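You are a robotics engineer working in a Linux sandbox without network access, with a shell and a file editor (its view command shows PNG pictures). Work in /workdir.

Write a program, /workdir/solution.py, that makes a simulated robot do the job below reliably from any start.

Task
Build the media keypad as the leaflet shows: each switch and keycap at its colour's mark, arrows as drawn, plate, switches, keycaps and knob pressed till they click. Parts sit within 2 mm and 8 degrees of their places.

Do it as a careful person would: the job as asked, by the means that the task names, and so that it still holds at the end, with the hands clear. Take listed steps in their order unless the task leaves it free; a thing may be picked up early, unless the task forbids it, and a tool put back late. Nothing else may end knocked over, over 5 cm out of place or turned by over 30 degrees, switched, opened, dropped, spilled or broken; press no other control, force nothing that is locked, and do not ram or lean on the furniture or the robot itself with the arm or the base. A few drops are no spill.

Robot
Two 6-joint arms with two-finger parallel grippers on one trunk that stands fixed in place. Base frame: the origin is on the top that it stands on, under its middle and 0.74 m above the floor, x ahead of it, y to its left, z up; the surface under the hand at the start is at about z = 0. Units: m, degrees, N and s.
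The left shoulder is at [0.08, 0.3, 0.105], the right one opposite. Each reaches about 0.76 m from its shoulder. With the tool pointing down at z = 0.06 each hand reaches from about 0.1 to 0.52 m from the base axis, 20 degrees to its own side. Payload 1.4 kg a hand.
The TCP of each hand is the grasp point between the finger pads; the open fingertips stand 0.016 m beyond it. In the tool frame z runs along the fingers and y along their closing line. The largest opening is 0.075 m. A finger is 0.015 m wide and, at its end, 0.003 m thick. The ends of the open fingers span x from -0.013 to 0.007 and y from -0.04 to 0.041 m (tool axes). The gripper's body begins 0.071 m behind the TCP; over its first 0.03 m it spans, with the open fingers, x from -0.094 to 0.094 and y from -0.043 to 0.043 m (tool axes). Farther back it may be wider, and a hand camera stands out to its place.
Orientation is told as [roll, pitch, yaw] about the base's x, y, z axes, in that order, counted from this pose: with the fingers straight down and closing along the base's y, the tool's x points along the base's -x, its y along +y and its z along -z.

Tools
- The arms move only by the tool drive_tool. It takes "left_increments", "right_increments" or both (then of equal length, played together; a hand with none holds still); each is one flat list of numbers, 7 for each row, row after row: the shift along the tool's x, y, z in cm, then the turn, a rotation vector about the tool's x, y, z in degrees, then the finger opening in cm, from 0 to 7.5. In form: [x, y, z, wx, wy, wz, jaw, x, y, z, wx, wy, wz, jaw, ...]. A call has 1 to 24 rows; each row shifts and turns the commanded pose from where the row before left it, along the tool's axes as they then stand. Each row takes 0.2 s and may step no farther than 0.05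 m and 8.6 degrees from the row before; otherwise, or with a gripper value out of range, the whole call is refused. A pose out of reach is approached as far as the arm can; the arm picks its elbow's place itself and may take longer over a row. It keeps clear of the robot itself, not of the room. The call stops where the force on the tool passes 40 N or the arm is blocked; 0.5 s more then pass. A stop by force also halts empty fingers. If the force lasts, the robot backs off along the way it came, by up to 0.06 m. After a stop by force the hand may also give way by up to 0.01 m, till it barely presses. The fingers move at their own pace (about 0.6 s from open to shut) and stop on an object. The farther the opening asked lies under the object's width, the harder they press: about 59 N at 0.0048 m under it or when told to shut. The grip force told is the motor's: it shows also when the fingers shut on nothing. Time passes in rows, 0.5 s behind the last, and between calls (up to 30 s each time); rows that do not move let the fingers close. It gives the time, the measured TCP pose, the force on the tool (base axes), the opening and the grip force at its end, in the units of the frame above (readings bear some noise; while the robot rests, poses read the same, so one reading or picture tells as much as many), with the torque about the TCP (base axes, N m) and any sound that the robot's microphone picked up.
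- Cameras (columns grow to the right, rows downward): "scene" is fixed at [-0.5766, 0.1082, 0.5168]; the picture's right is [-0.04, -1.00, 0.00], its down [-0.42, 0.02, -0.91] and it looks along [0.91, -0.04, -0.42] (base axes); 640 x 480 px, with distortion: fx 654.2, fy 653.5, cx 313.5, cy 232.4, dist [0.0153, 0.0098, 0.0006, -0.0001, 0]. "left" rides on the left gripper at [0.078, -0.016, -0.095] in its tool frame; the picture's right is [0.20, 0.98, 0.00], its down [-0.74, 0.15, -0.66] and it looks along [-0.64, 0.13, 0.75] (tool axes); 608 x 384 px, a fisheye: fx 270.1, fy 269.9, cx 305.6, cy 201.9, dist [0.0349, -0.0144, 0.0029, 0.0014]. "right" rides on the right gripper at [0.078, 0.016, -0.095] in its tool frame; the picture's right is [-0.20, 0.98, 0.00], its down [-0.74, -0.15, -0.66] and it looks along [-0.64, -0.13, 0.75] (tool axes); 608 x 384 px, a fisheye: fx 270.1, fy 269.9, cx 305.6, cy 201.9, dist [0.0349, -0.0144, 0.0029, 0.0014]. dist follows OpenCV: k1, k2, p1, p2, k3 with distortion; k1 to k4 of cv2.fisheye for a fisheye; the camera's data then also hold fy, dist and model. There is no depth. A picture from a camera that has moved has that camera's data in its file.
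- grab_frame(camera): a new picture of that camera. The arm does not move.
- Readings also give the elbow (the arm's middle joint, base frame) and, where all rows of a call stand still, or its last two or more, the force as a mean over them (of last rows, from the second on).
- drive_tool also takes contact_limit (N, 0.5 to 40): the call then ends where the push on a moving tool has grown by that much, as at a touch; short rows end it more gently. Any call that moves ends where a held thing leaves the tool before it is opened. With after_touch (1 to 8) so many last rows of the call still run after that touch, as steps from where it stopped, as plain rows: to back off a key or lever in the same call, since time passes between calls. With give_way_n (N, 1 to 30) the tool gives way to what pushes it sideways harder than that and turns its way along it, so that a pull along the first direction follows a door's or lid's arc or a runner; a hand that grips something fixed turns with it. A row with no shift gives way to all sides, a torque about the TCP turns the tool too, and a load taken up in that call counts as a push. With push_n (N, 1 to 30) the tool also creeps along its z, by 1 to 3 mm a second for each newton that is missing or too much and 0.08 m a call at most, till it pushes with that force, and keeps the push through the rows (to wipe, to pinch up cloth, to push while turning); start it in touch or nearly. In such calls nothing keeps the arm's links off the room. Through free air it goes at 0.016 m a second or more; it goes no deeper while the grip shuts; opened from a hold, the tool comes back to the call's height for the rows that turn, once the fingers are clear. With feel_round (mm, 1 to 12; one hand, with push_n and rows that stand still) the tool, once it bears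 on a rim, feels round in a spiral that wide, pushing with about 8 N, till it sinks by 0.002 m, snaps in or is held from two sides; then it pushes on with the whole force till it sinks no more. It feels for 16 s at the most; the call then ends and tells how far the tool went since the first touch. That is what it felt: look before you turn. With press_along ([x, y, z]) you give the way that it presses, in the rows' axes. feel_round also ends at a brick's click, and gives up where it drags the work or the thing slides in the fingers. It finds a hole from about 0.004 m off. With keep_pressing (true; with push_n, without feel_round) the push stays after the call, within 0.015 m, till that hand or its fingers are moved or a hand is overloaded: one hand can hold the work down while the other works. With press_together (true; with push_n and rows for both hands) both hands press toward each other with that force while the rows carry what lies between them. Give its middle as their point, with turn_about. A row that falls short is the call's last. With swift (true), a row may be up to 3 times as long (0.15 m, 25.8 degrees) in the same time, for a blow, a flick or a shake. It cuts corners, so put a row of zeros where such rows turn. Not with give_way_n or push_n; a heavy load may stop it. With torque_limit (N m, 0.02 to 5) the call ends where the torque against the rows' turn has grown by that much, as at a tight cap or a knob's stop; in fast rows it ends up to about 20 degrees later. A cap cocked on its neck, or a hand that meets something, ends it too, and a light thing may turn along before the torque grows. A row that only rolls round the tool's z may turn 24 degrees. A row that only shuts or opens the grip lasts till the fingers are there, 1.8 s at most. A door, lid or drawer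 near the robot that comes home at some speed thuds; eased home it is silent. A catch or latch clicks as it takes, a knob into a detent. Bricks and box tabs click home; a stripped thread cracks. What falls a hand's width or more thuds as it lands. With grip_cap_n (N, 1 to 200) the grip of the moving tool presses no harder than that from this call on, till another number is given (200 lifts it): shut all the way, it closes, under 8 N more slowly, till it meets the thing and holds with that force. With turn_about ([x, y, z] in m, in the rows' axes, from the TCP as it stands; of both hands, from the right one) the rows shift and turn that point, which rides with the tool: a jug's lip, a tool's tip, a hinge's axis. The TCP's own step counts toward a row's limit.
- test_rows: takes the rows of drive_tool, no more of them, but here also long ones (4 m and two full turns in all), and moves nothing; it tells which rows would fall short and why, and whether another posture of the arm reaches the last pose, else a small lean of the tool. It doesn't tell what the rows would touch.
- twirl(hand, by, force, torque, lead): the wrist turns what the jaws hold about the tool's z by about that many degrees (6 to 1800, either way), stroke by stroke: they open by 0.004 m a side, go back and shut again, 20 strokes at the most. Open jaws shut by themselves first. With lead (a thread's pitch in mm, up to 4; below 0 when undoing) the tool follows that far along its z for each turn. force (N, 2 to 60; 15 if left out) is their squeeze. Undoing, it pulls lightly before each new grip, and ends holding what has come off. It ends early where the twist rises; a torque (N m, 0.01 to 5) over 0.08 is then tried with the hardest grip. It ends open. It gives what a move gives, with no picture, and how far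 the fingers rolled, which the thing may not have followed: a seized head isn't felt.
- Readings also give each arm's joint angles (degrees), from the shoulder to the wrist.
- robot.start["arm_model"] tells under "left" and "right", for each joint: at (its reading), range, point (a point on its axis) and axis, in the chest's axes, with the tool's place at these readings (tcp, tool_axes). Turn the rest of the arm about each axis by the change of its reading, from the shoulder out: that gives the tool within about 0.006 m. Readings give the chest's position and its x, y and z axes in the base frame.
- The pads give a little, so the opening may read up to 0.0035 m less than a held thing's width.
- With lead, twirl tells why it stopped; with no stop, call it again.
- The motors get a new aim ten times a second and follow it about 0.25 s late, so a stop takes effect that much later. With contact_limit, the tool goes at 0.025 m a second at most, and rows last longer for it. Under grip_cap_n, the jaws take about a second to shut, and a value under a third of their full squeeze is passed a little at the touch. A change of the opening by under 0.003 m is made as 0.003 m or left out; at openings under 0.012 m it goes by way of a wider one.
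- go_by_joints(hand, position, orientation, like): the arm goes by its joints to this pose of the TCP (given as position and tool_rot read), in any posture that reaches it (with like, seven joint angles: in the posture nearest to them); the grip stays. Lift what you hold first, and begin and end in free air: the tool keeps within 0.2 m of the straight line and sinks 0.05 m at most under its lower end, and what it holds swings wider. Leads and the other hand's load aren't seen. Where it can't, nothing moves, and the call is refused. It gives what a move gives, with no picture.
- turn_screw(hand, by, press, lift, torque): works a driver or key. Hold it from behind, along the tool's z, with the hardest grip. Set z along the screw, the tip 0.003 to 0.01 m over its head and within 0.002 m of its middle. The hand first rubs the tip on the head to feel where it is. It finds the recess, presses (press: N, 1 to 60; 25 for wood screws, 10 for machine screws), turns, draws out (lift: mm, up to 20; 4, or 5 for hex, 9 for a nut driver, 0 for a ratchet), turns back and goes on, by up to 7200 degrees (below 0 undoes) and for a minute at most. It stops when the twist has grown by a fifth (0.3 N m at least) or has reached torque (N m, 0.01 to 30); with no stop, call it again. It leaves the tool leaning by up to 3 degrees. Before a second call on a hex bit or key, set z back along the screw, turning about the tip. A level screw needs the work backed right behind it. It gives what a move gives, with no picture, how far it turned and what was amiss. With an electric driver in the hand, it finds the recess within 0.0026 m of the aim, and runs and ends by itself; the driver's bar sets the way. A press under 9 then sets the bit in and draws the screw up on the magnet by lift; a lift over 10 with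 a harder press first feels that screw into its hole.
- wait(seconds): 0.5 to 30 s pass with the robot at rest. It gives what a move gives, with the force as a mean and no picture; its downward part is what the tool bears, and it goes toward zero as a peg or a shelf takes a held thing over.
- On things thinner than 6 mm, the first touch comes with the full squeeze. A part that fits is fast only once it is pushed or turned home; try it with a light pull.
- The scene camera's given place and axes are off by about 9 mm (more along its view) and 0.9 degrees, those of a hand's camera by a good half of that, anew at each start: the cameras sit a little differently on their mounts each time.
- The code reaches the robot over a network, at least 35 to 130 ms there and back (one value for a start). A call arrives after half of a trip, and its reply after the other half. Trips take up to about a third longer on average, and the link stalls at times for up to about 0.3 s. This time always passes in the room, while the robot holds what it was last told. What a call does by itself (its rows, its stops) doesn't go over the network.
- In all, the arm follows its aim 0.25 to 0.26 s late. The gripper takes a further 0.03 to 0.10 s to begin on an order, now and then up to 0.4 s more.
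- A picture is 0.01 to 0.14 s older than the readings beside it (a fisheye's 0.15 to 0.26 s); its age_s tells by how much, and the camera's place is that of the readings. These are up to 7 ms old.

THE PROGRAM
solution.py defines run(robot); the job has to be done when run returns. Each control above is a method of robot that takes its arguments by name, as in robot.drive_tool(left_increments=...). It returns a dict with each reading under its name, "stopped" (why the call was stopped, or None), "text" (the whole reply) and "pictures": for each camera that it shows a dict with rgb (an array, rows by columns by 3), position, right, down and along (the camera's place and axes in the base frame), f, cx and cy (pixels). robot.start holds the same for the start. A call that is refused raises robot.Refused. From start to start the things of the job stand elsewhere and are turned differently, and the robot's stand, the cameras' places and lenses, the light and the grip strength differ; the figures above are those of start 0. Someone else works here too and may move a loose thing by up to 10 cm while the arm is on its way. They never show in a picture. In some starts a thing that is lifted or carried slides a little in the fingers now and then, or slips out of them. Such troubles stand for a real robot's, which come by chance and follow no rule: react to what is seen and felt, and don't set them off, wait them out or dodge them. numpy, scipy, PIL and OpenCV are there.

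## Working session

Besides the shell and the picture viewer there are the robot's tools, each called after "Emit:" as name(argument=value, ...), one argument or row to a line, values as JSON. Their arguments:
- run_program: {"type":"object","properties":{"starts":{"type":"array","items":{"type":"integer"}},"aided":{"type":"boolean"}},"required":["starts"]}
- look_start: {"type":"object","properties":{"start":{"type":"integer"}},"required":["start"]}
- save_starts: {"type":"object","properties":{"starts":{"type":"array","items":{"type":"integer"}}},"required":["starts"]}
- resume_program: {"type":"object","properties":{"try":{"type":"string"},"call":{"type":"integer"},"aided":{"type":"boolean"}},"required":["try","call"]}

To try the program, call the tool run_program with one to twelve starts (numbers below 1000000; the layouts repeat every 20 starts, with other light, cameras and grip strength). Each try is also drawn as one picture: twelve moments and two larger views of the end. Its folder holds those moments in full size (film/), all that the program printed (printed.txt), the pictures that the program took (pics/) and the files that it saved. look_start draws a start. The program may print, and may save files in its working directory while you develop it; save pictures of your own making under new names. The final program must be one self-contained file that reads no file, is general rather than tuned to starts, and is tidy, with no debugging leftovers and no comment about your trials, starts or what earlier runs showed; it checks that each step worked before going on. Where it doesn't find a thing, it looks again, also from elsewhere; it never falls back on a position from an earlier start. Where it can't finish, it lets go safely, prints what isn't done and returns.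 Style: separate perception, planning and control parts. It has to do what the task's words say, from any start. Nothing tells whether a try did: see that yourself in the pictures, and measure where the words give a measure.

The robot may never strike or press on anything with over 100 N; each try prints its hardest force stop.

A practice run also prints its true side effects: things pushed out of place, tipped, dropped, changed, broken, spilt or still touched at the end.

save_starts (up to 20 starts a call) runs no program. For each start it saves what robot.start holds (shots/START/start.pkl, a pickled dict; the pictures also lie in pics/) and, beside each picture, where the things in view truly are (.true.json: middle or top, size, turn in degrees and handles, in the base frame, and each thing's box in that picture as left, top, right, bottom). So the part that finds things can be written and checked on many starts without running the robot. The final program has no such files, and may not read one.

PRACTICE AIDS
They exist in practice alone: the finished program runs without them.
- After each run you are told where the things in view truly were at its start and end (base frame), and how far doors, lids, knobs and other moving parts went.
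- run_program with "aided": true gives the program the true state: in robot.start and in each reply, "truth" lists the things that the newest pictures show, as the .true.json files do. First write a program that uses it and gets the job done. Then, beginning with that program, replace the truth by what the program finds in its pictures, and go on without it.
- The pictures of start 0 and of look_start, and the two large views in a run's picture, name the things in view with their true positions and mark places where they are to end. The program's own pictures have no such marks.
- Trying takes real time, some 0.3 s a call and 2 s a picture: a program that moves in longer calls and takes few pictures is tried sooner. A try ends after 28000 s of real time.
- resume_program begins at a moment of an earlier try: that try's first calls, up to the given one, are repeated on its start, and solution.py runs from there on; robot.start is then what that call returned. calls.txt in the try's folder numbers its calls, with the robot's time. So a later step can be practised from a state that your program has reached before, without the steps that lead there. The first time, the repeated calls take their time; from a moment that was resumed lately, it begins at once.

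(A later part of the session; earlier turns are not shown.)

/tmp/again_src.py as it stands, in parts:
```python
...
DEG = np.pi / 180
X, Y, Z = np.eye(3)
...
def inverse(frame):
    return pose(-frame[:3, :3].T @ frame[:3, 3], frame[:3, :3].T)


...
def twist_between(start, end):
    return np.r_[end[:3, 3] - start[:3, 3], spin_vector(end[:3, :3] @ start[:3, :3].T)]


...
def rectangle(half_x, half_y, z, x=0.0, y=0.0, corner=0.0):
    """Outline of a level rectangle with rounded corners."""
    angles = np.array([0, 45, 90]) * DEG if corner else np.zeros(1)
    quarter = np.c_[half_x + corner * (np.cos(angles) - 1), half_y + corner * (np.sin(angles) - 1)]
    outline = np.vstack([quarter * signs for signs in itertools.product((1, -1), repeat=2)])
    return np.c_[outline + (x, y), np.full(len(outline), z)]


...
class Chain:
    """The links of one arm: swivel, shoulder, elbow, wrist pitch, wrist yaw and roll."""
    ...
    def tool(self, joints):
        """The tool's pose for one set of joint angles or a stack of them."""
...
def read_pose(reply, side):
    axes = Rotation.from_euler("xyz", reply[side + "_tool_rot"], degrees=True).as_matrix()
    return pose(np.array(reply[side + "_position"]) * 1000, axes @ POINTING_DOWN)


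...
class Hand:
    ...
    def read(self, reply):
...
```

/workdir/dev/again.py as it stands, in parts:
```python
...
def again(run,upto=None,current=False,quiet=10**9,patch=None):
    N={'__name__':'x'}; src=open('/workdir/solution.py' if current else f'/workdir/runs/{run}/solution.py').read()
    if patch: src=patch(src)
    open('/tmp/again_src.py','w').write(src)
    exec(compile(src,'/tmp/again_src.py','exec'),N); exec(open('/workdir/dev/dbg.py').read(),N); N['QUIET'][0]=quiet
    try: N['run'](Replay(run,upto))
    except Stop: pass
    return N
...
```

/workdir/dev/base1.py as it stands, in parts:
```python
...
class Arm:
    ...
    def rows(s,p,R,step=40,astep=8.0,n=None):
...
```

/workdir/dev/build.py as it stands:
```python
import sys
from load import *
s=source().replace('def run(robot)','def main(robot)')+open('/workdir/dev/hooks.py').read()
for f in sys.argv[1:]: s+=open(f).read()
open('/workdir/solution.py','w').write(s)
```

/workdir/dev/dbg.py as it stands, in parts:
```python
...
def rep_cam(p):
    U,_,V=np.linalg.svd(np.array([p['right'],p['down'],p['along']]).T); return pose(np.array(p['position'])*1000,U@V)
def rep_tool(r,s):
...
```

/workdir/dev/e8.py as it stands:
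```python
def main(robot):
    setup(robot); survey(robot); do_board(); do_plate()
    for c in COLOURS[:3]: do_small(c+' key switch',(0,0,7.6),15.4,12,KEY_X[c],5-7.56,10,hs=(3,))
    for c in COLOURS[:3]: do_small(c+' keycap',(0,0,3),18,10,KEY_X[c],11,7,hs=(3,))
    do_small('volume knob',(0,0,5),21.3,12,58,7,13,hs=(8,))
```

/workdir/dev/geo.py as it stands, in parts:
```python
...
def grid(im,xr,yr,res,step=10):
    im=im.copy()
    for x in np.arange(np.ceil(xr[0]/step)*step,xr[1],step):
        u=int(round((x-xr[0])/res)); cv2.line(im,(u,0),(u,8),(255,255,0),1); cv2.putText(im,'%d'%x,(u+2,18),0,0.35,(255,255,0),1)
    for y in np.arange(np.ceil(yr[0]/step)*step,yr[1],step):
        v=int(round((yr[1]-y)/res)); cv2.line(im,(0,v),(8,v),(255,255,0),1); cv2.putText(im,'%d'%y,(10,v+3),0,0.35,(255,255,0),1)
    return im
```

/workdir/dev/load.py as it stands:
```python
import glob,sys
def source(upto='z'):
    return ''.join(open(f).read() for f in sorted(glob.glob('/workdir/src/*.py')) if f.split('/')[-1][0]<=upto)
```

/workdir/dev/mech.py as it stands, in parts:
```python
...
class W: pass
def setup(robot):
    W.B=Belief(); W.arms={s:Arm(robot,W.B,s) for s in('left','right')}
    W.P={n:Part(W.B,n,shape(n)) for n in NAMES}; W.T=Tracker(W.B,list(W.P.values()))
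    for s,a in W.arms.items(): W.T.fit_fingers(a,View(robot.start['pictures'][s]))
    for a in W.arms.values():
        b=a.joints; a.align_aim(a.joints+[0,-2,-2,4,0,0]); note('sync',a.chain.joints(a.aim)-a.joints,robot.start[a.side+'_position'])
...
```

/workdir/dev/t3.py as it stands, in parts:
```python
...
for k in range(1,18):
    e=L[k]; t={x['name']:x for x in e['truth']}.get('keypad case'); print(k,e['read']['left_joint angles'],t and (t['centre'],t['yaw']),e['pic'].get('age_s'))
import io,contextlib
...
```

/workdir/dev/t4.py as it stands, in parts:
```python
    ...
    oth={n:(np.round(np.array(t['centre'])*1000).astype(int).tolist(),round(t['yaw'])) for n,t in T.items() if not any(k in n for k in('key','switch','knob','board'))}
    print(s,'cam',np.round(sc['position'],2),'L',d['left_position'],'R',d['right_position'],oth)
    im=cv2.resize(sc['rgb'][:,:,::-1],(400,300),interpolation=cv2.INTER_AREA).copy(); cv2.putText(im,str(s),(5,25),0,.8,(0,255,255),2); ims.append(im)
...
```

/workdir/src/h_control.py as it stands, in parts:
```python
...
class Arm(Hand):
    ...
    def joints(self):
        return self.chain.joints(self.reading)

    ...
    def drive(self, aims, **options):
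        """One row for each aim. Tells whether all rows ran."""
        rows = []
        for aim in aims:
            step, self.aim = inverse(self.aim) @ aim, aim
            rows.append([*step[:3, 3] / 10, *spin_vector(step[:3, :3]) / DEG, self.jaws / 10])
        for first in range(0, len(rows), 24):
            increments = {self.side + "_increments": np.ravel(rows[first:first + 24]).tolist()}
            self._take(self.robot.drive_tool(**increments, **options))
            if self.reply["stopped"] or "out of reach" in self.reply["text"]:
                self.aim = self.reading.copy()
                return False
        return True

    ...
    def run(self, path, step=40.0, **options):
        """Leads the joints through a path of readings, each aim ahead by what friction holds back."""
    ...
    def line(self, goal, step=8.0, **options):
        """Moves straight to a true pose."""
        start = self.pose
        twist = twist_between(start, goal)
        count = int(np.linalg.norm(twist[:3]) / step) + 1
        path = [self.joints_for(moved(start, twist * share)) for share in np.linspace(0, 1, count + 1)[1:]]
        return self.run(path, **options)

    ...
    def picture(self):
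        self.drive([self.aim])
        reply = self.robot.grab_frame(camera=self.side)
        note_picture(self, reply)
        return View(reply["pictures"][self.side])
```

```bash
cd /workdir; grep -v "run way\|   fit\|\] at \|\] over" runs/011_start4/notes.txt | sed 's/  */ /g' | cut -c1-330
```

```text
[1 1] sync [-0.05 -0.87 -0.39 0.26 0.01 -0.05] [0.3948, 0.2965, 0.1152]
[2 2] sync [-0.05 -0.74 -0.57 0.31 0.01 -0.05] [0.3974, -0.2961, 0.1206]
[16 18] choose circuit board 25.0 left (180, 0)
[30 30] grip 10.8 54.2 [-1.28 0.33 -0.29 -0. 0.25 -0.33]
[33 32] held [True] 10.8 [-0.87 0.29 -0.52] [-0.17 0.11 -0.33] vs [0.45 0.29 0.03]
[39 38] align [ 1.07 0.54 8.81 0.32 -0.43 0.27]
[42 40] align [ 1.06 -0.44 9.19 -0.15 -0.35 -0.03]
[45 41] align [-0.54 0.27 12.19 0.01 0.16 -0.1 ]
[46 42] lower 3 [-0.3 -0.06 2.49 -0.08 0.16 0. ] F [1.6 0.5 0.2] dq [-0.07 0.76 0.4 -0.04 0.15 0.18]
[47 60] TEXT None the left tool went since the first touch: [0.0005, 0.0006, -0.0005]
[47 60] seek 8 4 [-0.21 -1.14 -0.2 -0.47 0.16 0.17] F [ 0.5 -0.6 9.6] w 10.8
[48 61] after [-0.21 -1.14 -0.2 -0.47 0.16 0.17] F [ 1.5 -0.3 10. ]
[49 62] open [ 2.7 -0.1 8.3] dq [-0.32 0.69 -0.16 0.95 -0.44 0.04]
[53 65] RELEASED circuit board [-0.14 -0.09 0.58 -0.69 0.02 -0.04] (array([384., 205., 25.]), 134.0, 0) []
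[53 65] choose switch plate 25.0 left (180, 0)
[67 80] grip 51.1 53.6 [-1.28 -0.39 -2.32 0.12 0.19 0.36]
[70 83] held [True] 51.1 [-0.34 0.04 -2.79] [-1.28 -0.02 0.19] vs [-0.32 0.07 -0.47]
[76 91] align [ 0.8 0.35 18.51 0.04 -0.31 0.2 ]
[79 93] align [-0.48 0.07 18.98 0.15 -0.02 -0.23]
[80 94] lower 10 [ 0.23 -0.14 9.38 -0.13 -0.01 0.22] F [0. 0.5 0.9] dq [-0.01 0.72 0.42 -0.15 0.15 0.24]
[81 95] lower 3 [ 0.32 -0.17 2.07 0.04 -0.1 -0.16] F [ 0.7 -0.8 4.2] dq [-0.09 0.59 0.54 -0.29 -0.26 -0.27]
[82 112] TEXT None the left tool went since the first touch: [0.0002, 0.0005, -0.0008]
[82 112] seek 28 4 [-0.27 -0.76 0.71 -0.35 0.7 -0.07] F [-1.6 -1.5 9.6] w 51.1
[83 113] after [-0.27 -0.76 0.71 -0.35 0.7 -0.07] F [-1.4 -0.7 9. ]
[84 114] TEXT stopped in row 1 (left hand): the force on the tool passed its limit at 40 N (the readings are from after the stop); the commanded pose is now the measured one stops so far: 1, the hardest at 40 N | stopped in row 1 (left hand): the force on the tool passed its limit at 40 N (the readings are from after the stop); 
[84 114] open [-0.3 0.4 0.9] dq [0. 0. 0. 0. 0. 0.]
[88 117] RELEASED switch plate [ 0.96 -0.03 1.85 -0.55 0.19 0.03] (array([385., 205., 20.]), 134.0, 0) []
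[88 117] choose red key switch 22.24 left (0, 0)
[100 128] grip 14.4 54.4 [-0.53 -0.01 -0.7 -0.02 0.29 0.18]
[103 131] held [True] 14.4 [-0.71 -0.09 -0.66] [ 0.78 -2.36 0. ] vs [-0.81 -0.12 0.05]
[109 139] align [-0.1 2.53 8.63 0.02 0.38 0.03]
[112 141] align [1.73 1.39 8.96 0.13 0.18 0.63]
[115 143] align [ 1.76 0.67 9.73 -0.05 -0.03 0. ]
[116 144] lower 3 [ 0.82 0.62 2.06 0.04 -0.19 0.51] F [ 0.8 -0.4 0.1] dq [ 0.15 0.84 0.25 -0.08 0.31 0.06]
[117 161] TEXT None the left tool went since the first touch: [0.0003, -0.0002, -0.0009]
[117 161] seek 25 3 [ 0.19 -1.16 -0.64 -1.7 0.16 -0.52] F [-0.1 0.6 9.4] w 14.4
[118 162] after [ 0.19 -1.16 -0.73 -1.69 0.16 -0.42] F [-0.3 0.7 9.3]
[119 163] open [-0.6 0. 8. ] dq [ 0.62 1.78 -1.92 3.26 1.83 1.3 ]
[123 166] RELEASED red key switch [-0.38 -0.72 1.37 -1.15 0.6 -0.28] (array([430., 159., 25.]), 44.0, 0) []
[123 166] choose yellow key switch 24.35 left (90, 0)
[134 178] grip 14.4 54.0 [-0. -0.52 0.44 -0.29 -0.34 -0.25]
[137 180] held [True] 14.4 [-0.5 0.22 1.26] [-0.63 -1.43 -0.45] vs [-1.13 0.22 0.84]
[143 188] align [-0.25 -1.3 8.2 -0.27 0.43 0.17]
[146 189] align [-0.78 -1.29 8.32 -0.46 0.66 -0.01]
[149 191] align [-0.18 -0.82 8.08 -0.68 0.53 -0.21]
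[150 192] lower 3 [-0.4 0.16 2.68 -0.01 0.21 0.31] F [ 2.7 0. -0.5] dq [ 0.17 -0.72 0.59 -0.45 0.27 0.17]
[151 210] TEXT None the left tool went since the first touch: [-0.0004, 0.0, 0.0]
[151 210] seek 25 3 [ 0.86 -0.51 -0.96 0.21 -1.01 -0.38] F [-2.2 1.7 9.6] w 14.4
[152 211] after [ 0.86 -0.51 -0.96 0.21 -1.01 -0.38] F [-1.9 1.9 9.1]
[153 212] open [-0.6 0.6 6.9] dq [ 0.13 0.03 -1.33 1.95 0.59 0.93]
[157 215] RELEASED yellow key switch [ 0.23 -0.38 1.61 0.67 -0.99 -0.16] (array([414., 175., 25.]), -45.0, 0) []
[157 215] choose green key switch 20.5 left (90, -15)
[169 229] grip 14.3 53.4 [ 2.02 -1.39 2.5 -0.36 -0.65 -0.3 ]
[172 231] held [True] 14.3 [0.08 0.2 2.75] [-0.6 -1.79 1.21] vs [-2.37 0.28 0.84]
[178 237] align [ 1.7 -1.56 8.89 -1.01 -0.01 0.02]
[181 239] align [ 0.73 -1.34 8.09 -0.67 0.01 -0.21]
[184 241] align [ 1.08 -0.82 9.72 -0.42 0.44 0.29]
[185 242] lower 3 [ 2.03 -1.45 3.48 -0.29 -0.11 -0.22] F [-1.7 -0.2 5.1] dq [-0.29 0.9 0.42 -0.61 -0.34 -0.32]
[186 259] TEXT None the left tool went since the first touch: [-0.0001, -0.0002, -0.0002]
[186 259] seek 25 3 [ 2.54 -0.5 3.1 1.31 0.5 -0.04] F [1. 0.1 9.3] w 14.3
[187 260] after [ 2.54 -0.5 3. 1.31 0.5 -0.04] F [1.2 0. 9.1]
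[188 261] open [ 0.7 -0.4 5.9] dq [-0.37 1.88 -1.79 1.76 -0.13 -0.6 ]
[192 264] RELEASED green key switch [ 2.49 -1.3 0.1 0.79 0.16 0.14] (array([398., 190., 28.]), -112.0, 46) []
[192 264] choose red keycap 20.5 left (270, -15)
[206 277] grip 17.1 53.7 [-0.39 1.04 -1.26 0.44 0.35 -0.28]
[209 280] held [True] 17.1 [ 0.33 0.03 -1.93] [-0.72 1.64 -0.7 ] vs [ 0.78 0.06 -0.73]
[215 286] align [ 0.25 0.91 6.23 0.49 -0.11 -0.13]
[218 288] align [ 0.55 0.49 5.98 0.28 -0.1 0.26]
[221 290] align [-0.18 0.03 7.66 -0.14 0.02 0.04]
[222 291] lower 3 [0.39 1.05 4.19 0.16 0.11 0.06] F [ 1.8 -0.2 4.3] dq [-0.09 0.93 0.53 -0.46 -0.14 -0.2 ]
[223 294] TEXT stopped in row 2 (left hand): it sank and bears again, or is held from two sides; the commanded pose is now the measured one the left tool went since the first touch: [-0.0011, -0.0003, 0.0] | heard: snap, snap | stopped in row 2 (left hand): it sank and bears again, or is held from two sides; the commanded pose i
[223 294] seek 25 3 [ 0.45 1.77 3.46 -0.13 1.18 -0.57] F [0.7 0.2 0.7] w 17.1
[224 295] after [ 0.31 1.77 3.46 -0.13 1.18 -0.57] F [ 0. -0.2 0.7]
[225 296] open [-0.3 -0.2 1.1] dq [ 0.01 -0.03 0.04 0.2 -0.01 -0.02]
[229 299] RELEASED red keycap [-0.04 1.13 2.08 2.66 0.09 -1.86] (array([430., 159., 36.]), 133.0, 0) ['heard: snap, snap']
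[229 299] choose yellow keycap 22.6 left (0, 0)
[244 316] grip 17.3 53.8 [-0.74 1.54 -2.4 0.21 0.14 -0.24]
[247 318] held [True] 17.3 [-0.8 -0.04 -2.85] [-0.09 1.81 0.17] vs [ 0.1 -0.07 -0.45]
[254 328] align [0.96 1.5 6.94 0.07 0.43 0.18]
[257 330] align [0.67 1.13 7.07 0.2 0.08 0.06]
[260 332] align [-0.08 1.47 6.58 0.16 0.04 0.07]
[261 333] lower 3 [-0.97 0.46 4.14 -0.13 0.15 0.04] F [ 1.2 -0.9 3.8] dq [ 0.22 0.94 0.43 -0.44 0.32 0.14]
[262 336] TEXT stopped in row 2 (left hand): it sank and bears again, or is held from two sides; the commanded pose is now the measured one the left tool went since the first touch: [-0.0006, -0.0004, 0.0001] | heard: snap, snap | stopped in row 2 (left hand): it sank and bears again, or is held from two sides; the commanded pos
[262 336] seek 25 3 [-2.19 -0.46 3.95 -1.53 -0.05 -0.1 ] F [0.4 0.4 0.5] w 17.3
[263 337] after [-2.11 -0.53 3.85 -1.53 -0.05 -0.1 ] F [ 1.3 -0.4 0.5]
[264 338] open [0.7 0. 3.9] dq [ 0.02 0.2 -0.08 0.03 -0.03 0.13]
[268 341] RELEASED yellow keycap [-2.65 0.07 5.19 0.1 1.11 0.54] (array([414., 175., 36.]), 44.0, 0) ['heard: snap, snap']
[268 341] choose green keycap 24.62 left (90, 0)
[283 359] grip 17.3 54.0 [-0.26 1. -0.6 0.47 0.03 -0.08]
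[286 361] held [True] 17.3 [ 0.59 -0.08 -0.83] [-0.11 1.91 -0.18] vs [ 0.52 -0.11 -0.23]
[293 372] align [-1.42 0.06 7.81 -0.72 0.12 -0.11]
[296 374] align [-1.12 -0.06 7.94 -0.1 0.16 0.05]
[299 376] align [-1.08 -0.01 7.82 -0.36 0.18 -0.04]
[300 377] lower 3 [-0.75 0.34 7.23 0.33 -0.41 0.01] F [ 1.1 -0.8 4.2] dq [ 0.16 0.12 0.53 -0.51 0.27 0.51]
[301 395] TEXT None the left tool went since the first touch: [0.0002, 0.0, -0.0008]
[301 395] seek 25 3 [ 1.03 -0.71 6.08 0.55 -2.8 0.16] F [-0.2 1.2 7.8] w 17.1
[302 395] after [ 1. -0.71 5.95 0.55 -2.7 0.18] F [-0.2 0.9 8.1]
[303 396] open [0.8 1.4 3.4] dq [ 0.6 0.4 -3.14 3.1 0.52 0.69]
[307 400] RELEASED green keycap [-4.35 -0.39 -6.66 0.09 -0.68 0.38] (array([411., 236., 6.]), -57.0, 180) []
[307 400] choose volume knob 20.5 left (0, -15)
[320 411] grip 20.9 54.2 [-0.67 0.29 -0.67 0.04 0.2 0.1 ]
[323 414] held [True] 20.9 [-0.71 0. -0.92] [-0.34 -0.79 0.13] vs [-0.11 0.02 -0.38]
[329 420] align [-2.28 -1.79 10.99 -0.5 0.48 0.13]
[332 422] align [ 0.27 1.08 14.52 0.43 -0.35 -0.44]
[335 424] align [-0.43 -0.81 13.2 -0.31 0.19 0.05]
[336 426] lower 8 [-1.25 -1. 5.56 -0. 0.28 -0.17] F [1.1 0. 1.2] dq [0.14 0.65 0.05 0.07 0.08 0.02]
[337 443] TEXT None the left tool went since the first touch: [-0.0001, -0.0001, -0.0003]
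[337 443] seek 25 3 [-1.03 0.02 0.05 1.76 -2.04 -0.11] F [ 1. -0.3 9.6] w 20.9
[338 444] after [-1.1 0.09 0.05 1.76 -2.04 -0.11] F [ 0.6 -0.9 9.1]
[339 445] open [ 0.2 -1. 5.1] dq [ 0.29 2.79 -4.71 5.03 0.04 0.02]
[343 448] RELEASED volume knob [-0.92 -0.81 0.95 1.13 -0.63 -2.33] (array([345., 245., 32.]), -6.0, 0) []
```

```bash
cd /workdir; grep "lower\|seek\|TEXT\|RELEASED\|choose\|open" runs/011_start10/notes.txt | sed 's/  */ /g; s/the commanded pose is now the measured one//; s/| stopped in.*//; s/dq.*//' | cut -c1-230
```

```text
[16 18] choose circuit board 25.0 left (0, 0)
[17 22] TEXT None left hand out of reach, approached as far as the arm can: row 14 (row 14: the arm would meet the robot's body; short by 0.003 m and 3.0 degrees)
[44 46] lower 3 [-1.28 0.45 1.52 -0.16 -0.01 -0.2 ] F [ 0. -0.1 1.9] 
[45 63] TEXT None the left tool went since the first touch: [0.0002, 0.0001, 0.0]
[45 63] seek 8 4 [-1.7 -0.2 0.99 -1.25 0.08 -0.27] F [-1.3 0.3 8.3] w 10.7
[47 64] open [0.2 0.7 8.1] 
[51 68] RELEASED circuit board [-1.46 -0.28 1.53 -1.31 0.02 -0.17] (array([276., 43., 25.]), 15.0, 0) []
[51 68] choose switch plate 25.0 left (0, 0)
[79 96] lower 10 [-0.53 0.65 8.64 -0.14 0.11 0.17] F [0.7 0.6 2.9] 
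[80 96] lower 3 [ 0.03 0.83 8.06 -0.14 -0.09 0.13] F [ 0.2 -0.5 6.8] 
[81 106] TEXT stopped in row 2 (left hand): it sank and bears again, or is held from two sides;  the left tool went since the first touch: [-0.0027, -0.0004, -0.0068] | heard: snap 
[81 106] seek 28 4 [-2.96 0.87 1.81 -1.03 0.19 -0.21] F [-1.3 0.5 -1.4] w 51.1
[83 108] open [-0.2 0.9 0.1] 
[87 111] RELEASED switch plate [-3.08 0.98 1.92 -1.19 0.46 -0.01] (array([275., 44., 19.]), 15.0, 0) ['heard: snap']
[87 111] choose red key switch 23.76 right (0, 0)
[89 116] TEXT None right hand out of reach, approached as far as the arm can: row 7 (row 7: the arm would meet the robot's body; short by 0.015 m and 7.0 degrees)
[92 118] TEXT None right hand out of reach, approached as far as the arm can: row 1 (row 1: the arm would meet the robot's body; short by 0.011 m and 2.0 degrees)
[95 120] TEXT None right hand out of reach, approached as far as the arm can: row 1 (row 1: the arm would meet the robot's body; short by 0.01 m and 2.0 degrees)
[98 122] TEXT None right hand out of reach, approached as far as the arm can: row 1 (row 1: the arm would meet the robot's body; short by 0.011 m and 2.0 degrees)
[99 123] TEXT None right hand out of reach, approached as far as the arm can: row 1 (row 1: the arm would meet the robot's body; short by 0.012 m and 2.0 degrees)
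[100 124] TEXT None right hand out of reach, approached as far as the arm can: row 1 (row 1: the arm would meet the robot's body; short by 0.012 m and 2.0 degrees)
[101 124] TEXT None right hand out of reach, approached as far as the arm can: row 1 (row 1: the arm would meet the robot's body; short by 0.011 m and 2.0 degrees)
[118 139] lower 3 [-2.11 -2.01 -1.32 -0.51 0.23 0.03] F [1.5 2.6 1.5] 
[119 161] TEXT None the right tool went since the first touch: [-0.0001, 0.0003, 0.0]
[119 161] seek 25 3 [ 0.12 1.28 -63.59 0.47 -0.24 -0.1 ] F [ 0.4 -0.8 7.5] w 0.0
[121 163] open [ 0.6 -1.9 6.9] 
[125 166] RELEASED red key switch [ -0.73 -5.47 -63.12 -0.55 0.19 -0.14] (array([ 171., -257., 9.]), 42.0, 0) []
[125 166] choose yellow key switch 23.04 right (0, 0)
[153 191] lower 3 [-0.1 0.35 0.01 -0.07 -0.05 -0.38] F [1.8 1.6 1.6] 
[154 208] TEXT None the right tool went since the first touch: [-0.0001, 0.0, -0.0001]
[154 208] seek 25 3 [-0.36 0.85 -1.48 0.03 -0.05 -0.49] F [ 0. -3.1 8.9] w 14.4
[156 210] open [ 2.4 -1. 7.2] 
[160 213] RELEASED yellow key switch [ 0.36 1.02 0.32 0.74 -0.63 0.68] (array([235., 34., 24.]), 14.0, 0) []
[160 213] choose green key switch 21.02 right (90, 0)
[191 245] lower 3 [-1.65 1.11 3.45 0.16 0.09 0.38] F [1.3 3.7 1.4] 
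[192 263] TEXT None the right tool went since the first touch: [0.0004, 0.0002, 0.0001]
[192 263] seek 25 3 [-0.4 1.05 2.08 -0.12 -1.05 -0.41] F [-1.4 -1.7 8.8] w 14.4
[194 264] open [-0.5 -0.6 7.9] 
[198 268] RELEASED green key switch [ 1.32 4.36 -1.3 0.35 -1.54 -0.52] (array([257., 39., 27.]), -178.0, 154) []
[198 268] choose red keycap 25.0 left (0, 0)
[229 300] lower 3 [0.25 1.95 1.22 0.48 0.06 0.16] F [-0.6 0.6 0.8] 
[230 317] TEXT None the left tool went since the first touch: [0.0001, -0.0001, -0.0002]
[230 317] seek 25 3 [-0.73 0.63 -5.53 -1.79 1.4 1. ] F [ 1. -0.1 9.5] w 17.2
[232 319] open [ 0.5 -1. 8. ] 
[236 322] RELEASED red keycap [ 0.01 3.23 -4.8 -1.79 1.94 0.52] (array([213., 32., 27.]), 16.0, 0) []
[236 322] choose yellow keycap 21.22 right (90, 0)
[267 351] lower 3 [ 0.61 0.06 3.72 0.1 -0.14 -0.12] F [1. 0.7 2.7] 
[268 354] TEXT stopped in row 2 (right hand): it sank and bears again, or is held from two sides;  the right tool went since the first touch: [-0.0013, -0.0018, -0.002] | heard: snap, snap 
[268 354] seek 25 3 [ 0.9 -2.64 1.59 0.27 0.77 -0.13] F [-1.1 -1. 0.4] w 17.2
[270 356] open [-1. -1.2 -0.3] 
[274 359] RELEASED yellow keycap [-0. -0.8 2.52 0.37 -0.92 -0.88] (array([234., 32., 34.]), -75.0, 0) ['heard: snap, snap']
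[274 359] choose green keycap 25.0 left (90, 0)
[305 394] lower 3 [-2.02 1.94 7.83 0.14 0.12 0.31] F [ 2.5 -1. 4.2] 
[306 411] TEXT None the left tool went since the first touch: [-0.0002, 0.0004, -0.0003]
[306 411] seek 25 3 [-2.84 1.23 6.98 -0.1 1.64 -0.74] F [-0.2 0.5 9.2] w 17.2
[308 412] open [-1.1 1.4 3.4] 
[312 416] RELEASED green keycap [-4.01 7.95 -0.88 0.71 1.47 -0.76] (array([273., 35., 31.]), 6.0, 102) []
[312 416] choose volume knob 20.5 left (90, -15)
[342 443] lower 8 [-0.27 -1.13 5.93 -0.26 -0.07 -0.12] F [-1.2 0.8 0.1] 
[343 460] TEXT None the left tool went since the first touch: [-0.0002, 0.0, -0.0003]
[343 460] seek 25 3 [-0.94 -0.75 0.87 1.72 1.31 -1.28] F [-1.6 0.6 8. ] w 20.9
[345 462] open [-0.9 0.3 3.7] 
[349 465] RELEASED volume knob [ 1.76 -5.1 -5.29 0.98 0.73 -1.45] (array([329., 59., 33.]), -141.0, 5) []
```

```bash
cd /workdir
cd dev; for r in 003_start14 005_start14 007_start14; do tail -5 ../runs/$r/solution.py | cut -c1-150 | head -2; done; cat > t7.py <<'E'
import pickle,numpy as np
np.set_printoptions(suppress=True,linewidth=200,precision=2)
R=pickle.load(open('../runs/007_start14/log.pkl','rb'))
for name in('all','wrist','j1','j2'):
    for prof in range(5):
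        E=np.array([r[4]-r[3] for r in R if r[0]==name and r[1]==prof and r[6]=='land']); print(name,prof,'mean',E.mean(0),'sd',E.std(0))
    E=np.array([r[4]-r[3] for r in R if r[0]==name and r[6]=='relax']); print(name,'relax',E.mean(0),E.std(0),np.abs(E).max(0))
E
python t7.py
```

```text
        Rr.move([c[0],c[1],0.10],rot([0,0,20]))
        Rr.move([c[0]+0.04,c[1]+0.015,0.06],rot([0,0,20]))
            a=np.array([.4,1,1,.6,.6,.7])*amp
            A.drive(qrows([q+a*(1-k//2/(n/2))*(-1)**(k//2) for k in range(n)]+[q])); rec('dither%d_%.1f'%(n,amp))
                for s,a in A.items(): REC.append((name,prof,s,G[s],ik(a.p,a.R,s),B[s],'land'))
                if i%2:
all 0 mean [ 0.04  0.19  0.11 -0.17  0.16  0.27] sd [0.22 0.2  0.18 0.16 0.13 0.22]
all 1 mean [ 0.05 -0.02  0.31 -0.16  0.15  0.23] sd [0.24 0.22 0.32 0.27 0.07 0.28]
all 2 mean [ 0.09  0.16  0.26 -0.13  0.07  0.19] sd [0.2  0.22 0.21 0.24 0.11 0.21]
all 3 mean [ 0.14  0.26  0.39 -0.2   0.02  0.17] sd [0.13 0.2  0.22 0.14 0.1  0.14]
all 4 mean [ 0.11  0.17  0.25 -0.25  0.16  0.19] sd [0.15 0.19 0.29 0.21 0.07 0.21]
all relax [-0.06  0.02  0.01  0.03 -0.05 -0.03] [0.11 0.08 0.08 0.1  0.05 0.09] [0.38 0.24 0.21 0.25 0.14 0.28]
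wrist 0 mean [-0.01  0.01 -0.01 -0.01  0.1   0.18] sd [0.09 0.08 0.08 0.22 0.13 0.14]
wrist 1 mean [ 0.04  0.01 -0.01 -0.14  0.04  0.22] sd [0.12 0.06 0.06 0.2  0.13 0.13]
wrist 2 mean [ 0.    0.    0.   -0.04  0.08  0.1 ] sd [0.1  0.06 0.08 0.23 0.11 0.18]
wrist 3 mean [ 0.01  0.01 -0.02 -0.01  0.04  0.08] sd [0.05 0.06 0.09 0.14 0.09 0.13]
wrist 4 mean [-0.01  0.03 -0.04 -0.22  0.11  0.11] sd [0.11 0.05 0.07 0.23 0.08 0.16]
wrist relax [-0.02 -0.    0.01  0.04 -0.07 -0.04] [0.06 0.05 0.07 0.09 0.05 0.08] [0.16 0.12 0.21 0.25 0.21 0.19]
j1 0 mean [-0.13 -0.01 -0.02  0.03 -0.   -0.04] sd [0.13 0.06 0.11 0.1  0.02 0.06]
j1 1 mean [-0.   -0.    0.04 -0.07  0.01  0.03] sd [0.13 0.05 0.12 0.18 0.02 0.08]
j1 2 mean [ 0.09  0.   -0.03  0.04 -0.01  0.05] sd [0.12 0.03 0.07 0.09 0.04 0.07]
j1 3 mean [ 0.05 -0.   -0.03 -0.01  0.    0.07] sd [0.11 0.05 0.07 0.05 0.03 0.09]
j1 4 mean [ 0.15  0.01 -0.02 -0.    0.03  0.06] sd [0.13 0.04 0.07 0.06 0.08 0.1 ]
j1 relax [-0.06  0.01 -0.02  0.03  0.   -0.01] [0.08 0.03 0.06 0.09 0.03 0.05] [0.24 0.11 0.31 0.35 0.1  0.12]
j2 0 mean [ 0.06  0.34 -0.12  0.06  0.05  0.03] sd [0.13 0.2  0.14 0.18 0.07 0.08]
j2 1 mean [ 0.03  0.23 -0.16  0.12  0.01  0.01] sd [0.16 0.22 0.26 0.21 0.07 0.11]
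j2 2 mean [ 0.02  0.5  -0.14  0.01 -0.01  0.02] sd [0.11 0.18 0.16 0.14 0.07 0.08]
j2 3 mean [ 0.04  0.43 -0.16  0.1   0.02  0.06] sd [0.06 0.23 0.21 0.24 0.05 0.08]
j2 4 mean [ 0.08  0.6  -0.23  0.07  0.03  0.03] sd [0.12 0.26 0.3  0.34 0.06 0.06]
j2 relax [ 0.02  0.06 -0.09  0.08  0.01  0.01] [0.06 0.11 0.16 0.15 0.05 0.05] [0.2  0.31 0.55 0.42 0.15 0.13]
```

```bash
cd /workdir/dev; cat > e9.py <<'E'
def main(robot):
    setup(robot); rng=np.random.default_rng(1); R=[]
    a=W.arms['left']; a.run([np.array([20,20,90,68,90,20.])])
    for width in(1,2):
        for mask in([0,0,0,1,1,1],[0,1,0,0,0,0]):
            for i in range(50 if mask[3] else 30):
                q=a.joints; A=np.array(mask)*rng.choice([-1,1],6)*rng.uniform(.8,3.6 if width==1 else 2.6,6)*a.LAG
                a.drive([a.chain.tool(x) for x in [q]+[q+A]*width+[q+np.sign(A)*np.clip(abs(A)-a.LAG*1.3,0,9)*.3*width]*2])
                R.append((width,mask[3],A,a.joints-q))
    _pk.dump(R,open('log.pkl','wb'))
E
python build.py mech.py e9.py
```

```text
(no output)
```

Emit:
run_program(
  starts=[4,27],
  aided=true,
)

```text
start 4: the program ran to its end; ended at 246 s after 163 calls; force stops 0; side effects: none; picture: runs/012_start4/film.png
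truly, at the start (base frame, m): keypad case middle [0.385, 0.205, 0.012], turned 134.0 degrees; circuit board middle [0.335, 0.335, 0.01], turned -175.0 degrees; switch plate middle [0.358, 0.474, 0.016], turned -76.0 degrees; red key switch middle [0.358, 0.08, 0.009], turned -97.0 degrees; yellow key switch middle [0.188, 0.248, 0.009], turned -153.0 degrees; green key switch middle [0.393, 0.008, 0.009], turned -172.0 degrees; blue key switch middle [0.296, 0.041, 0.014], turned -89.0 degrees; purple key switch middle [0.297, 0.007, 0.014], turned -89.0 degrees; red keycap middle [0.161, 0.194, 0.006], turned 107.0 degrees; yellow keycap middle [0.175, -0.03, 0.006], turned -123.0 degrees; green keycap middle [0.097, 0.145, 0.006], turned 100.0 degrees; blue keycap middle [0.121, 0.05, 0.006], turned -105.0 degrees; purple keycap middle [0.275, 0.15, 0.006], turned 51.0 degrees; volume knob middle [0.428, 0.07, 0.008], turned 34.0 degrees; plate rest middle [0.358, 0.474, 0.007], turned -76.0 degrees; leaflet middle [0.626, 0.204, 0.133], turned -88.0 degrees
truly, at the end (base frame, m): keypad case middle [0.385, 0.205, 0.012], turned 134.0 degrees; circuit board middle [0.335, 0.335, 0.01], turned -175.0 degrees; switch plate middle [0.358, 0.474, 0.016], turned -76.0 degrees; red key switch middle [0.358, 0.08, 0.009], turned -97.0 degrees; yellow key switch middle [0.188, 0.248, 0.009], turned -153.0 degrees; green key switch middle [0.393, 0.008, 0.009], turned -172.0 degrees; blue key switch middle [0.296, 0.041, 0.014], turned -89.0 degrees; purple key switch middle [0.297, 0.007, 0.014], turned -89.0 degrees; red keycap middle [0.161, 0.194, 0.006], turned 107.0 degrees; yellow keycap middle [0.175, -0.03, 0.006], turned -123.0 degrees; green keycap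 middle [0.097, 0.145, 0.006], turned 100.0 degrees; blue keycap middle [0.121, 0.05, 0.006], turned -105.0 degrees; purple keycap middle [0.275, 0.15, 0.006], turned 51.0 degrees; volume knob middle [0.428, 0.07, 0.008], turned 34.0 degrees; switch holder middle [0.297, 0.007, 0.004], turned -89.0 degrees; leaflet middle [0.626, 0.204, 0.133], turned -88.0 degrees
cpu 1 calls 164

start 27: the program ran to its end; ended at 250 s after 163 calls; force stops 0; side effects: none; picture: runs/012_start27/film.png
truly, at the start (base frame, m): keypad case middle [0.413, -0.042, 0.012], turned 115.0 degrees; circuit board middle [0.167, 0.445, 0.01], turned -43.0 degrees; switch plate middle [0.371, 0.341, 0.016], turned -69.0 degrees; red key switch middle [0.381, 0.08, 0.009], turned 136.0 degrees; yellow key switch middle [0.378, 0.146, 0.009], turned -20.0 degrees; green key switch middle [0.228, 0.052, 0.009], turned 36.0 degrees; blue key switch middle [0.163, 0.118, 0.009], turned -136.0 degrees; purple key switch middle [0.26, 0.087, 0.009], turned -84.0 degrees; red keycap middle [0.182, 0.052, 0.006], turned -46.0 degrees; yellow keycap middle [0.19, -0.025, 0.006], turned -96.0 degrees; green keycap middle [0.277, 0.302, 0.006], turned -49.0 degrees; blue keycap middle [0.232, -0.025, 0.006], turned -80.0 degrees; purple keycap middle [0.091, 0.105, 0.006], turned -76.0 degrees; volume knob middle [0.296, 0.164, 0.008], turned -44.0 degrees; plate rest middle [0.371, 0.341, 0.007], turned -69.0 degrees; leaflet middle [0.6, 0.315, 0.133], turned -84.0 degrees
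truly, at the end (base frame, m): keypad case middle [0.413, -0.042, 0.012], turned 115.0 degrees; circuit board middle [0.167, 0.445, 0.01], turned -43.0 degrees; switch plate middle [0.371, 0.341, 0.016], turned -69.0 degrees; red key switch middle [0.381, 0.08, 0.009], turned 136.0 degrees; yellow key switch middle [0.378, 0.146, 0.009], turned -20.0 degrees; green key switch middle [0.228, 0.052, 0.009], turned 36.0 degrees; blue key switch middle [0.163, 0.118, 0.009], turned -136.0 degrees; purple key switch middle [0.26, 0.087, 0.009], turned -84.0 degrees; red keycap middle [0.182, 0.052, 0.006], turned -46.0 degrees; yellow keycap middle [0.19, -0.025, 0.006], turned -96.0 degrees; green keycap middle [0.277, 0.302, 0.006], turned -49.0 degrees; blue keycap middle [0.232, -0.025, 0.006], turned -80.0 degrees; purple keycap middle [0.091, 0.105, 0.006], turned -76.0 degrees; volume knob middle [0.296, 0.164, 0.008], turned -44.0 degrees; plate rest middle [0.371, 0.341, 0.007], turned -69.0 degrees; switch holder middle [0.3, 0.029, 0.004], turned -90.0 degrees
cpu 1 calls 164
```

```bash
cd /workdir/dev; cat > plot.py <<'E'
import cv2,numpy as np
def scatter(sets,xr,yr,title='',size=(380,300),grid=(.5,.5)):
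    im=np.full((size[1],size[0],3),255,np.uint8); X=lambda x:int((x-xr[0])/(xr[1]-xr[0])*(size[0]-1)); Y=lambda y:int((yr[1]-y)/(yr[1]-yr[0])*(size[1]-1))
    for x in np.arange(np.ceil(xr[0]/grid[0])*grid[0],xr[1],grid[0]): cv2.line(im,(X(x),0),(X(x),size[1]),(120,)*3 if abs(x)<1e-6 else (215,)*3); cv2.putText(im,'%g'%round(x,3),(X(x)+2,size[1]-3),0,.35,(0,0,0))
    for y in np.arange(np.ceil(yr[0]/grid[1])*grid[1],yr[1],grid[1]): cv2.line(im,(0,Y(y)),(size[0],Y(y)),(120,)*3 if abs(y)<1e-6 else (215,)*3); cv2.putText(im,'%g'%round(y,3),(2,Y(y)-2),0,.35,(0,0,0))
    for S,c in zip(sets,[(200,0,0),(0,0,220),(0,150,0),(0,150,200),(150,0,150),(0,0,0)]):
        for x,y in S: cv2.circle(im,(X(x),Y(y)),2,c,-1)
    cv2.putText(im,title,(40,14),0,.45,(0,0,0)); cv2.rectangle(im,(0,0),(size[0]-1,size[1]-1),(0,0,0)); return im
E
cat > t7.py <<'E'
import pickle; from plot import *
RR=[pickle.load(open(f'../runs/012_start{s}/log.pkl','rb')) for s in(4,27)]; rows=[]
for w in(1,2):
    rows.append(np.hstack([scatter([[(r[2][j],r[3][j]) for r in R if r[0]==w and r[2][j]] for R in RR],(-x,x),(-1.2,1.2),f'w{w} joint {j}') for j,x in((3,1.4),(4,1.4),(5,1.7),(1,2.6))]))
    for R in RR: print(w,'others when J2 pulses',np.array([r[3]*np.sign(r[2][1]) for r in R if r[0]==w and not r[1]]).mean(0).round(2),np.array([r[3] for r in R if r[0]==w and not r[1]]).std(0).round(2))
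cv2.imwrite('../v/a.png',np.vstack(rows))
E
python t7.py
```

```text
1 others when J2 pulses [ 0.01  0.42 -0.    0.    0.02  0.01] [0.04 0.56 0.1  0.09 0.04 0.03]
1 others when J2 pulses [ 0.01  0.5  -0.    0.01  0.02  0.  ] [0.05 0.6  0.1  0.11 0.04 0.04]
2 others when J2 pulses [ 0.02  0.41  0.02 -0.11 -0.1  -0.06] [0.06 0.51 0.14 0.15 0.08 0.1 ]
2 others when J2 pulses [ 0.01  0.44 -0.   -0.01  0.01  0.  ] [0.05 0.47 0.1  0.11 0.04 0.05]
```

View /workdir/v/a.png

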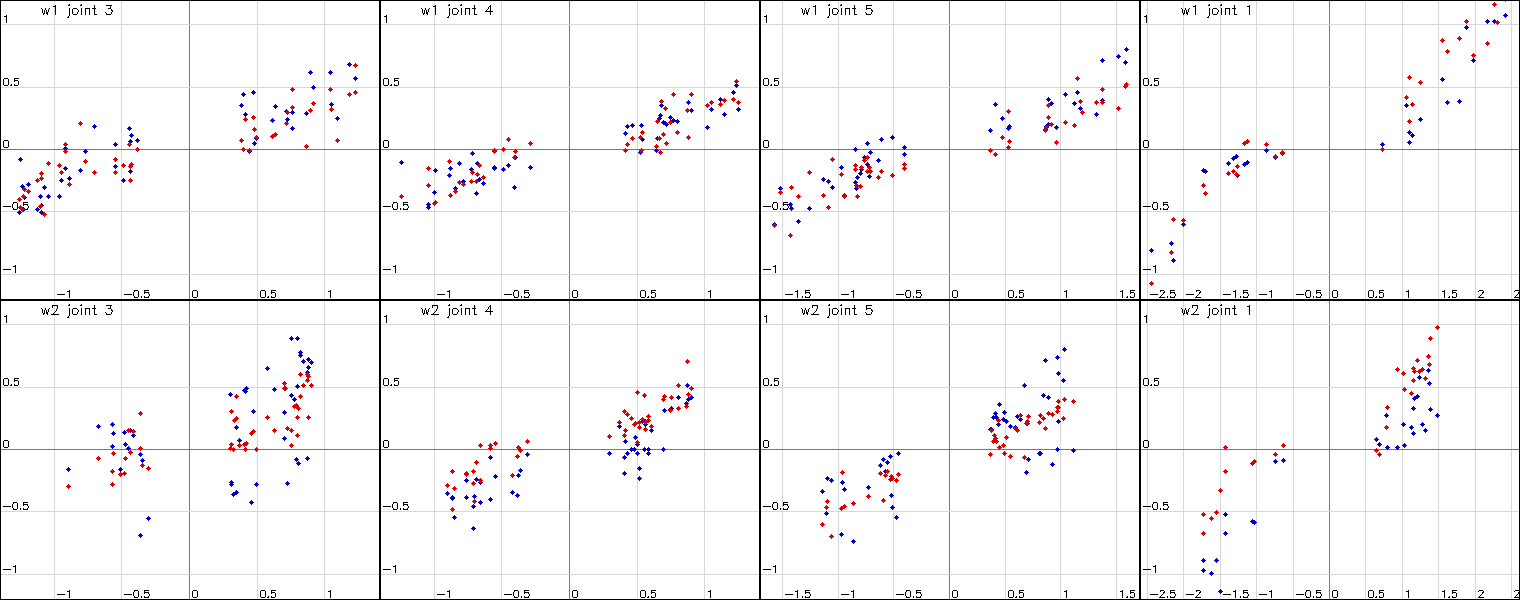

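```bash
cd /workdir/dev; cat > t8.py <<'E'
from load import *; exec(source('d')); exec(open('dbg.py').read())
np.set_printoptions(precision=3)
L=pickle.load(open('../runs/011_start4/rec.pkl','rb')); c=Chain('left'); E=[];Q=[];C=[]
for k,(n,kw,d) in enumerate(L):
    if n=='drive_tool':
        T=read_pose(d,'left'); q=np.array(d['left_joint angles'])[[0,1,3,4,5,6]]
        t=twist_between(c.tool(q),T); E.append(np.r_[t[:3],t[3:]/DEG]); Q.append(c.joints(T)-q); last=T
    if n=='grab_frame' and kw['camera']=='left':
        p=d['pictures']['left']; C.append(inverse(last)@rep_cam(p))
print(p['position'],p['right'],d.keys(),p.keys()); E=np.array(E);Q=np.array(Q); print(E.mean(0),E.std(0)); print(Q.mean(0),Q.std(0))
D=np.array([twist_between(C[0],x) for x in C]); print(D.std(0)/[1,1,1,DEG,DEG,DEG])
L=pickle.load(open('../runs/012_start27/rec.pkl','rb'))
for n,kw,d in L[60:72]: print(d['left_joint angles'],d['left_position'],d['left_tool_rot'],c.joints(read_pose(d,'left')))
print([ (d['right_joint angles'],d['right_position'],d['right_tool_rot']) for n,kw,d in L[60:63]])
E
python t8.py
```

```text
[0.245 0.311 0.127] [0.578 0.816 0.001] dict_keys(['stopped', 'text', 'taken', 'truth', 'pictures']) dict_keys(['position', 'right', 'down', 'along', 'f', 'cx', 'cy', 'fy', 'dist', 'model', 'age_s', 'rgb'])
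[-0.032  0.011  0.079  0.003  0.004  0.004] [0.212 0.221 0.206 0.043 0.053 0.052]
[ 0.001 -0.007 -0.009  0.02   0.002  0.005] [0.042 0.046 0.059 0.05  0.04  0.049]
[0.594 0.65  0.19  0.046 0.062 0.032]
[20.5, 20.7, 0.0, 89.7, 68.3, 91.6, 19.2] [0.3639, 0.1754, 0.0814] [1.1, -1.8, -1.4] [20.595 20.772 89.552 68.338 91.631 19.193]
[20.6, 20.2, 0.0, 89.6, 68.4, 91.6, 19.2] [0.3635, 0.1753, 0.0844] [0.9, -2.2, -1.4] [20.606 20.2   89.589 68.429 91.574 19.199]
[20.6, 19.9, 0.0, 89.6, 68.3, 91.6, 19.2] [0.3642, 0.1754, 0.0861] [0.8, -2.6, -1.4] [20.57  19.907 89.544 68.356 91.609 19.157]
[20.5, 21.1, 0.0, 89.6, 68.3, 91.6, 19.2] [0.3636, 0.1758, 0.0794] [1.2, -1.4, -1.4] [20.536 21.122 89.589 68.36  91.593 19.137]
[20.4, 21.9, 0.0, 89.6, 68.4, 91.6, 19.1] [0.363, 0.1765, 0.0751] [1.5, -0.6, -1.3] [20.464 21.877 89.661 68.388 91.614 19.171]
[20.5, 21.1, 0.0, 89.8, 68.2, 91.6, 19.1] [0.3635, 0.1765, 0.0791] [1.2, -1.4, -1.3] [20.428 21.051 89.756 68.264 91.592 19.13 ]
[20.4, 21.1, 0.0, 89.8, 68.3, 91.6, 19.1] [0.3633, 0.1766, 0.0793] [1.2, -1.4, -1.3] [20.424 20.996 89.786 68.289 91.592 19.126]
[20.4, 22.2, 0.0, 89.8, 68.3, 91.6, 19.1] [0.3629, 0.1773, 0.0729] [1.6, -0.3, -1.3] [20.351 22.163 89.819 68.257 91.61  19.059]
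[20.4, 23.0, 0.0, 89.7, 68.5, 91.6, 19.1] [0.3622, 0.1773, 0.0693] [1.9, 0.5, -1.3] [20.399 22.952 89.688 68.454 91.632 19.106]
[20.4, 23.2, 0.0, 89.7, 68.5, 91.6, 19.1] [0.3617, 0.1774, 0.0683] [2.0, 0.8, -1.3] [20.41  23.177 89.659 68.575 91.628 19.116]
[20.4, 23.7, 0.0, 89.7, 68.6, 91.6, 19.1] [0.3611, 0.1779, 0.0656] [2.2, 1.4, -1.3] [20.367 23.715 89.639 68.687 91.622 19.069]
[20.5, 23.7, 0.0, 89.7, 68.6, 91.6, 19.1] [0.3609, 0.1775, 0.0655] [2.2, 1.4, -1.4] [20.448 23.712 89.667 68.662 91.623 19.05 ]
[([0.6, 24.4, 0.0, 71.8, 85.6, 89.7, 0.5], [0.3874, -0.2956, 0.1398], [0.2, 1.8, 0.1]), ([0.6, 24.4, 0.0, 71.8, 85.6, 89.7, 0.5], [0.3874, -0.2957, 0.1399], [0.2, 1.8, 0.1]), ([0.6, 24.4, 0.0, 71.8, 85.6, 89.7, 0.5], [0.3874, -0.2956, 0.1399], [0.2, 1.8, 0.1])]
```

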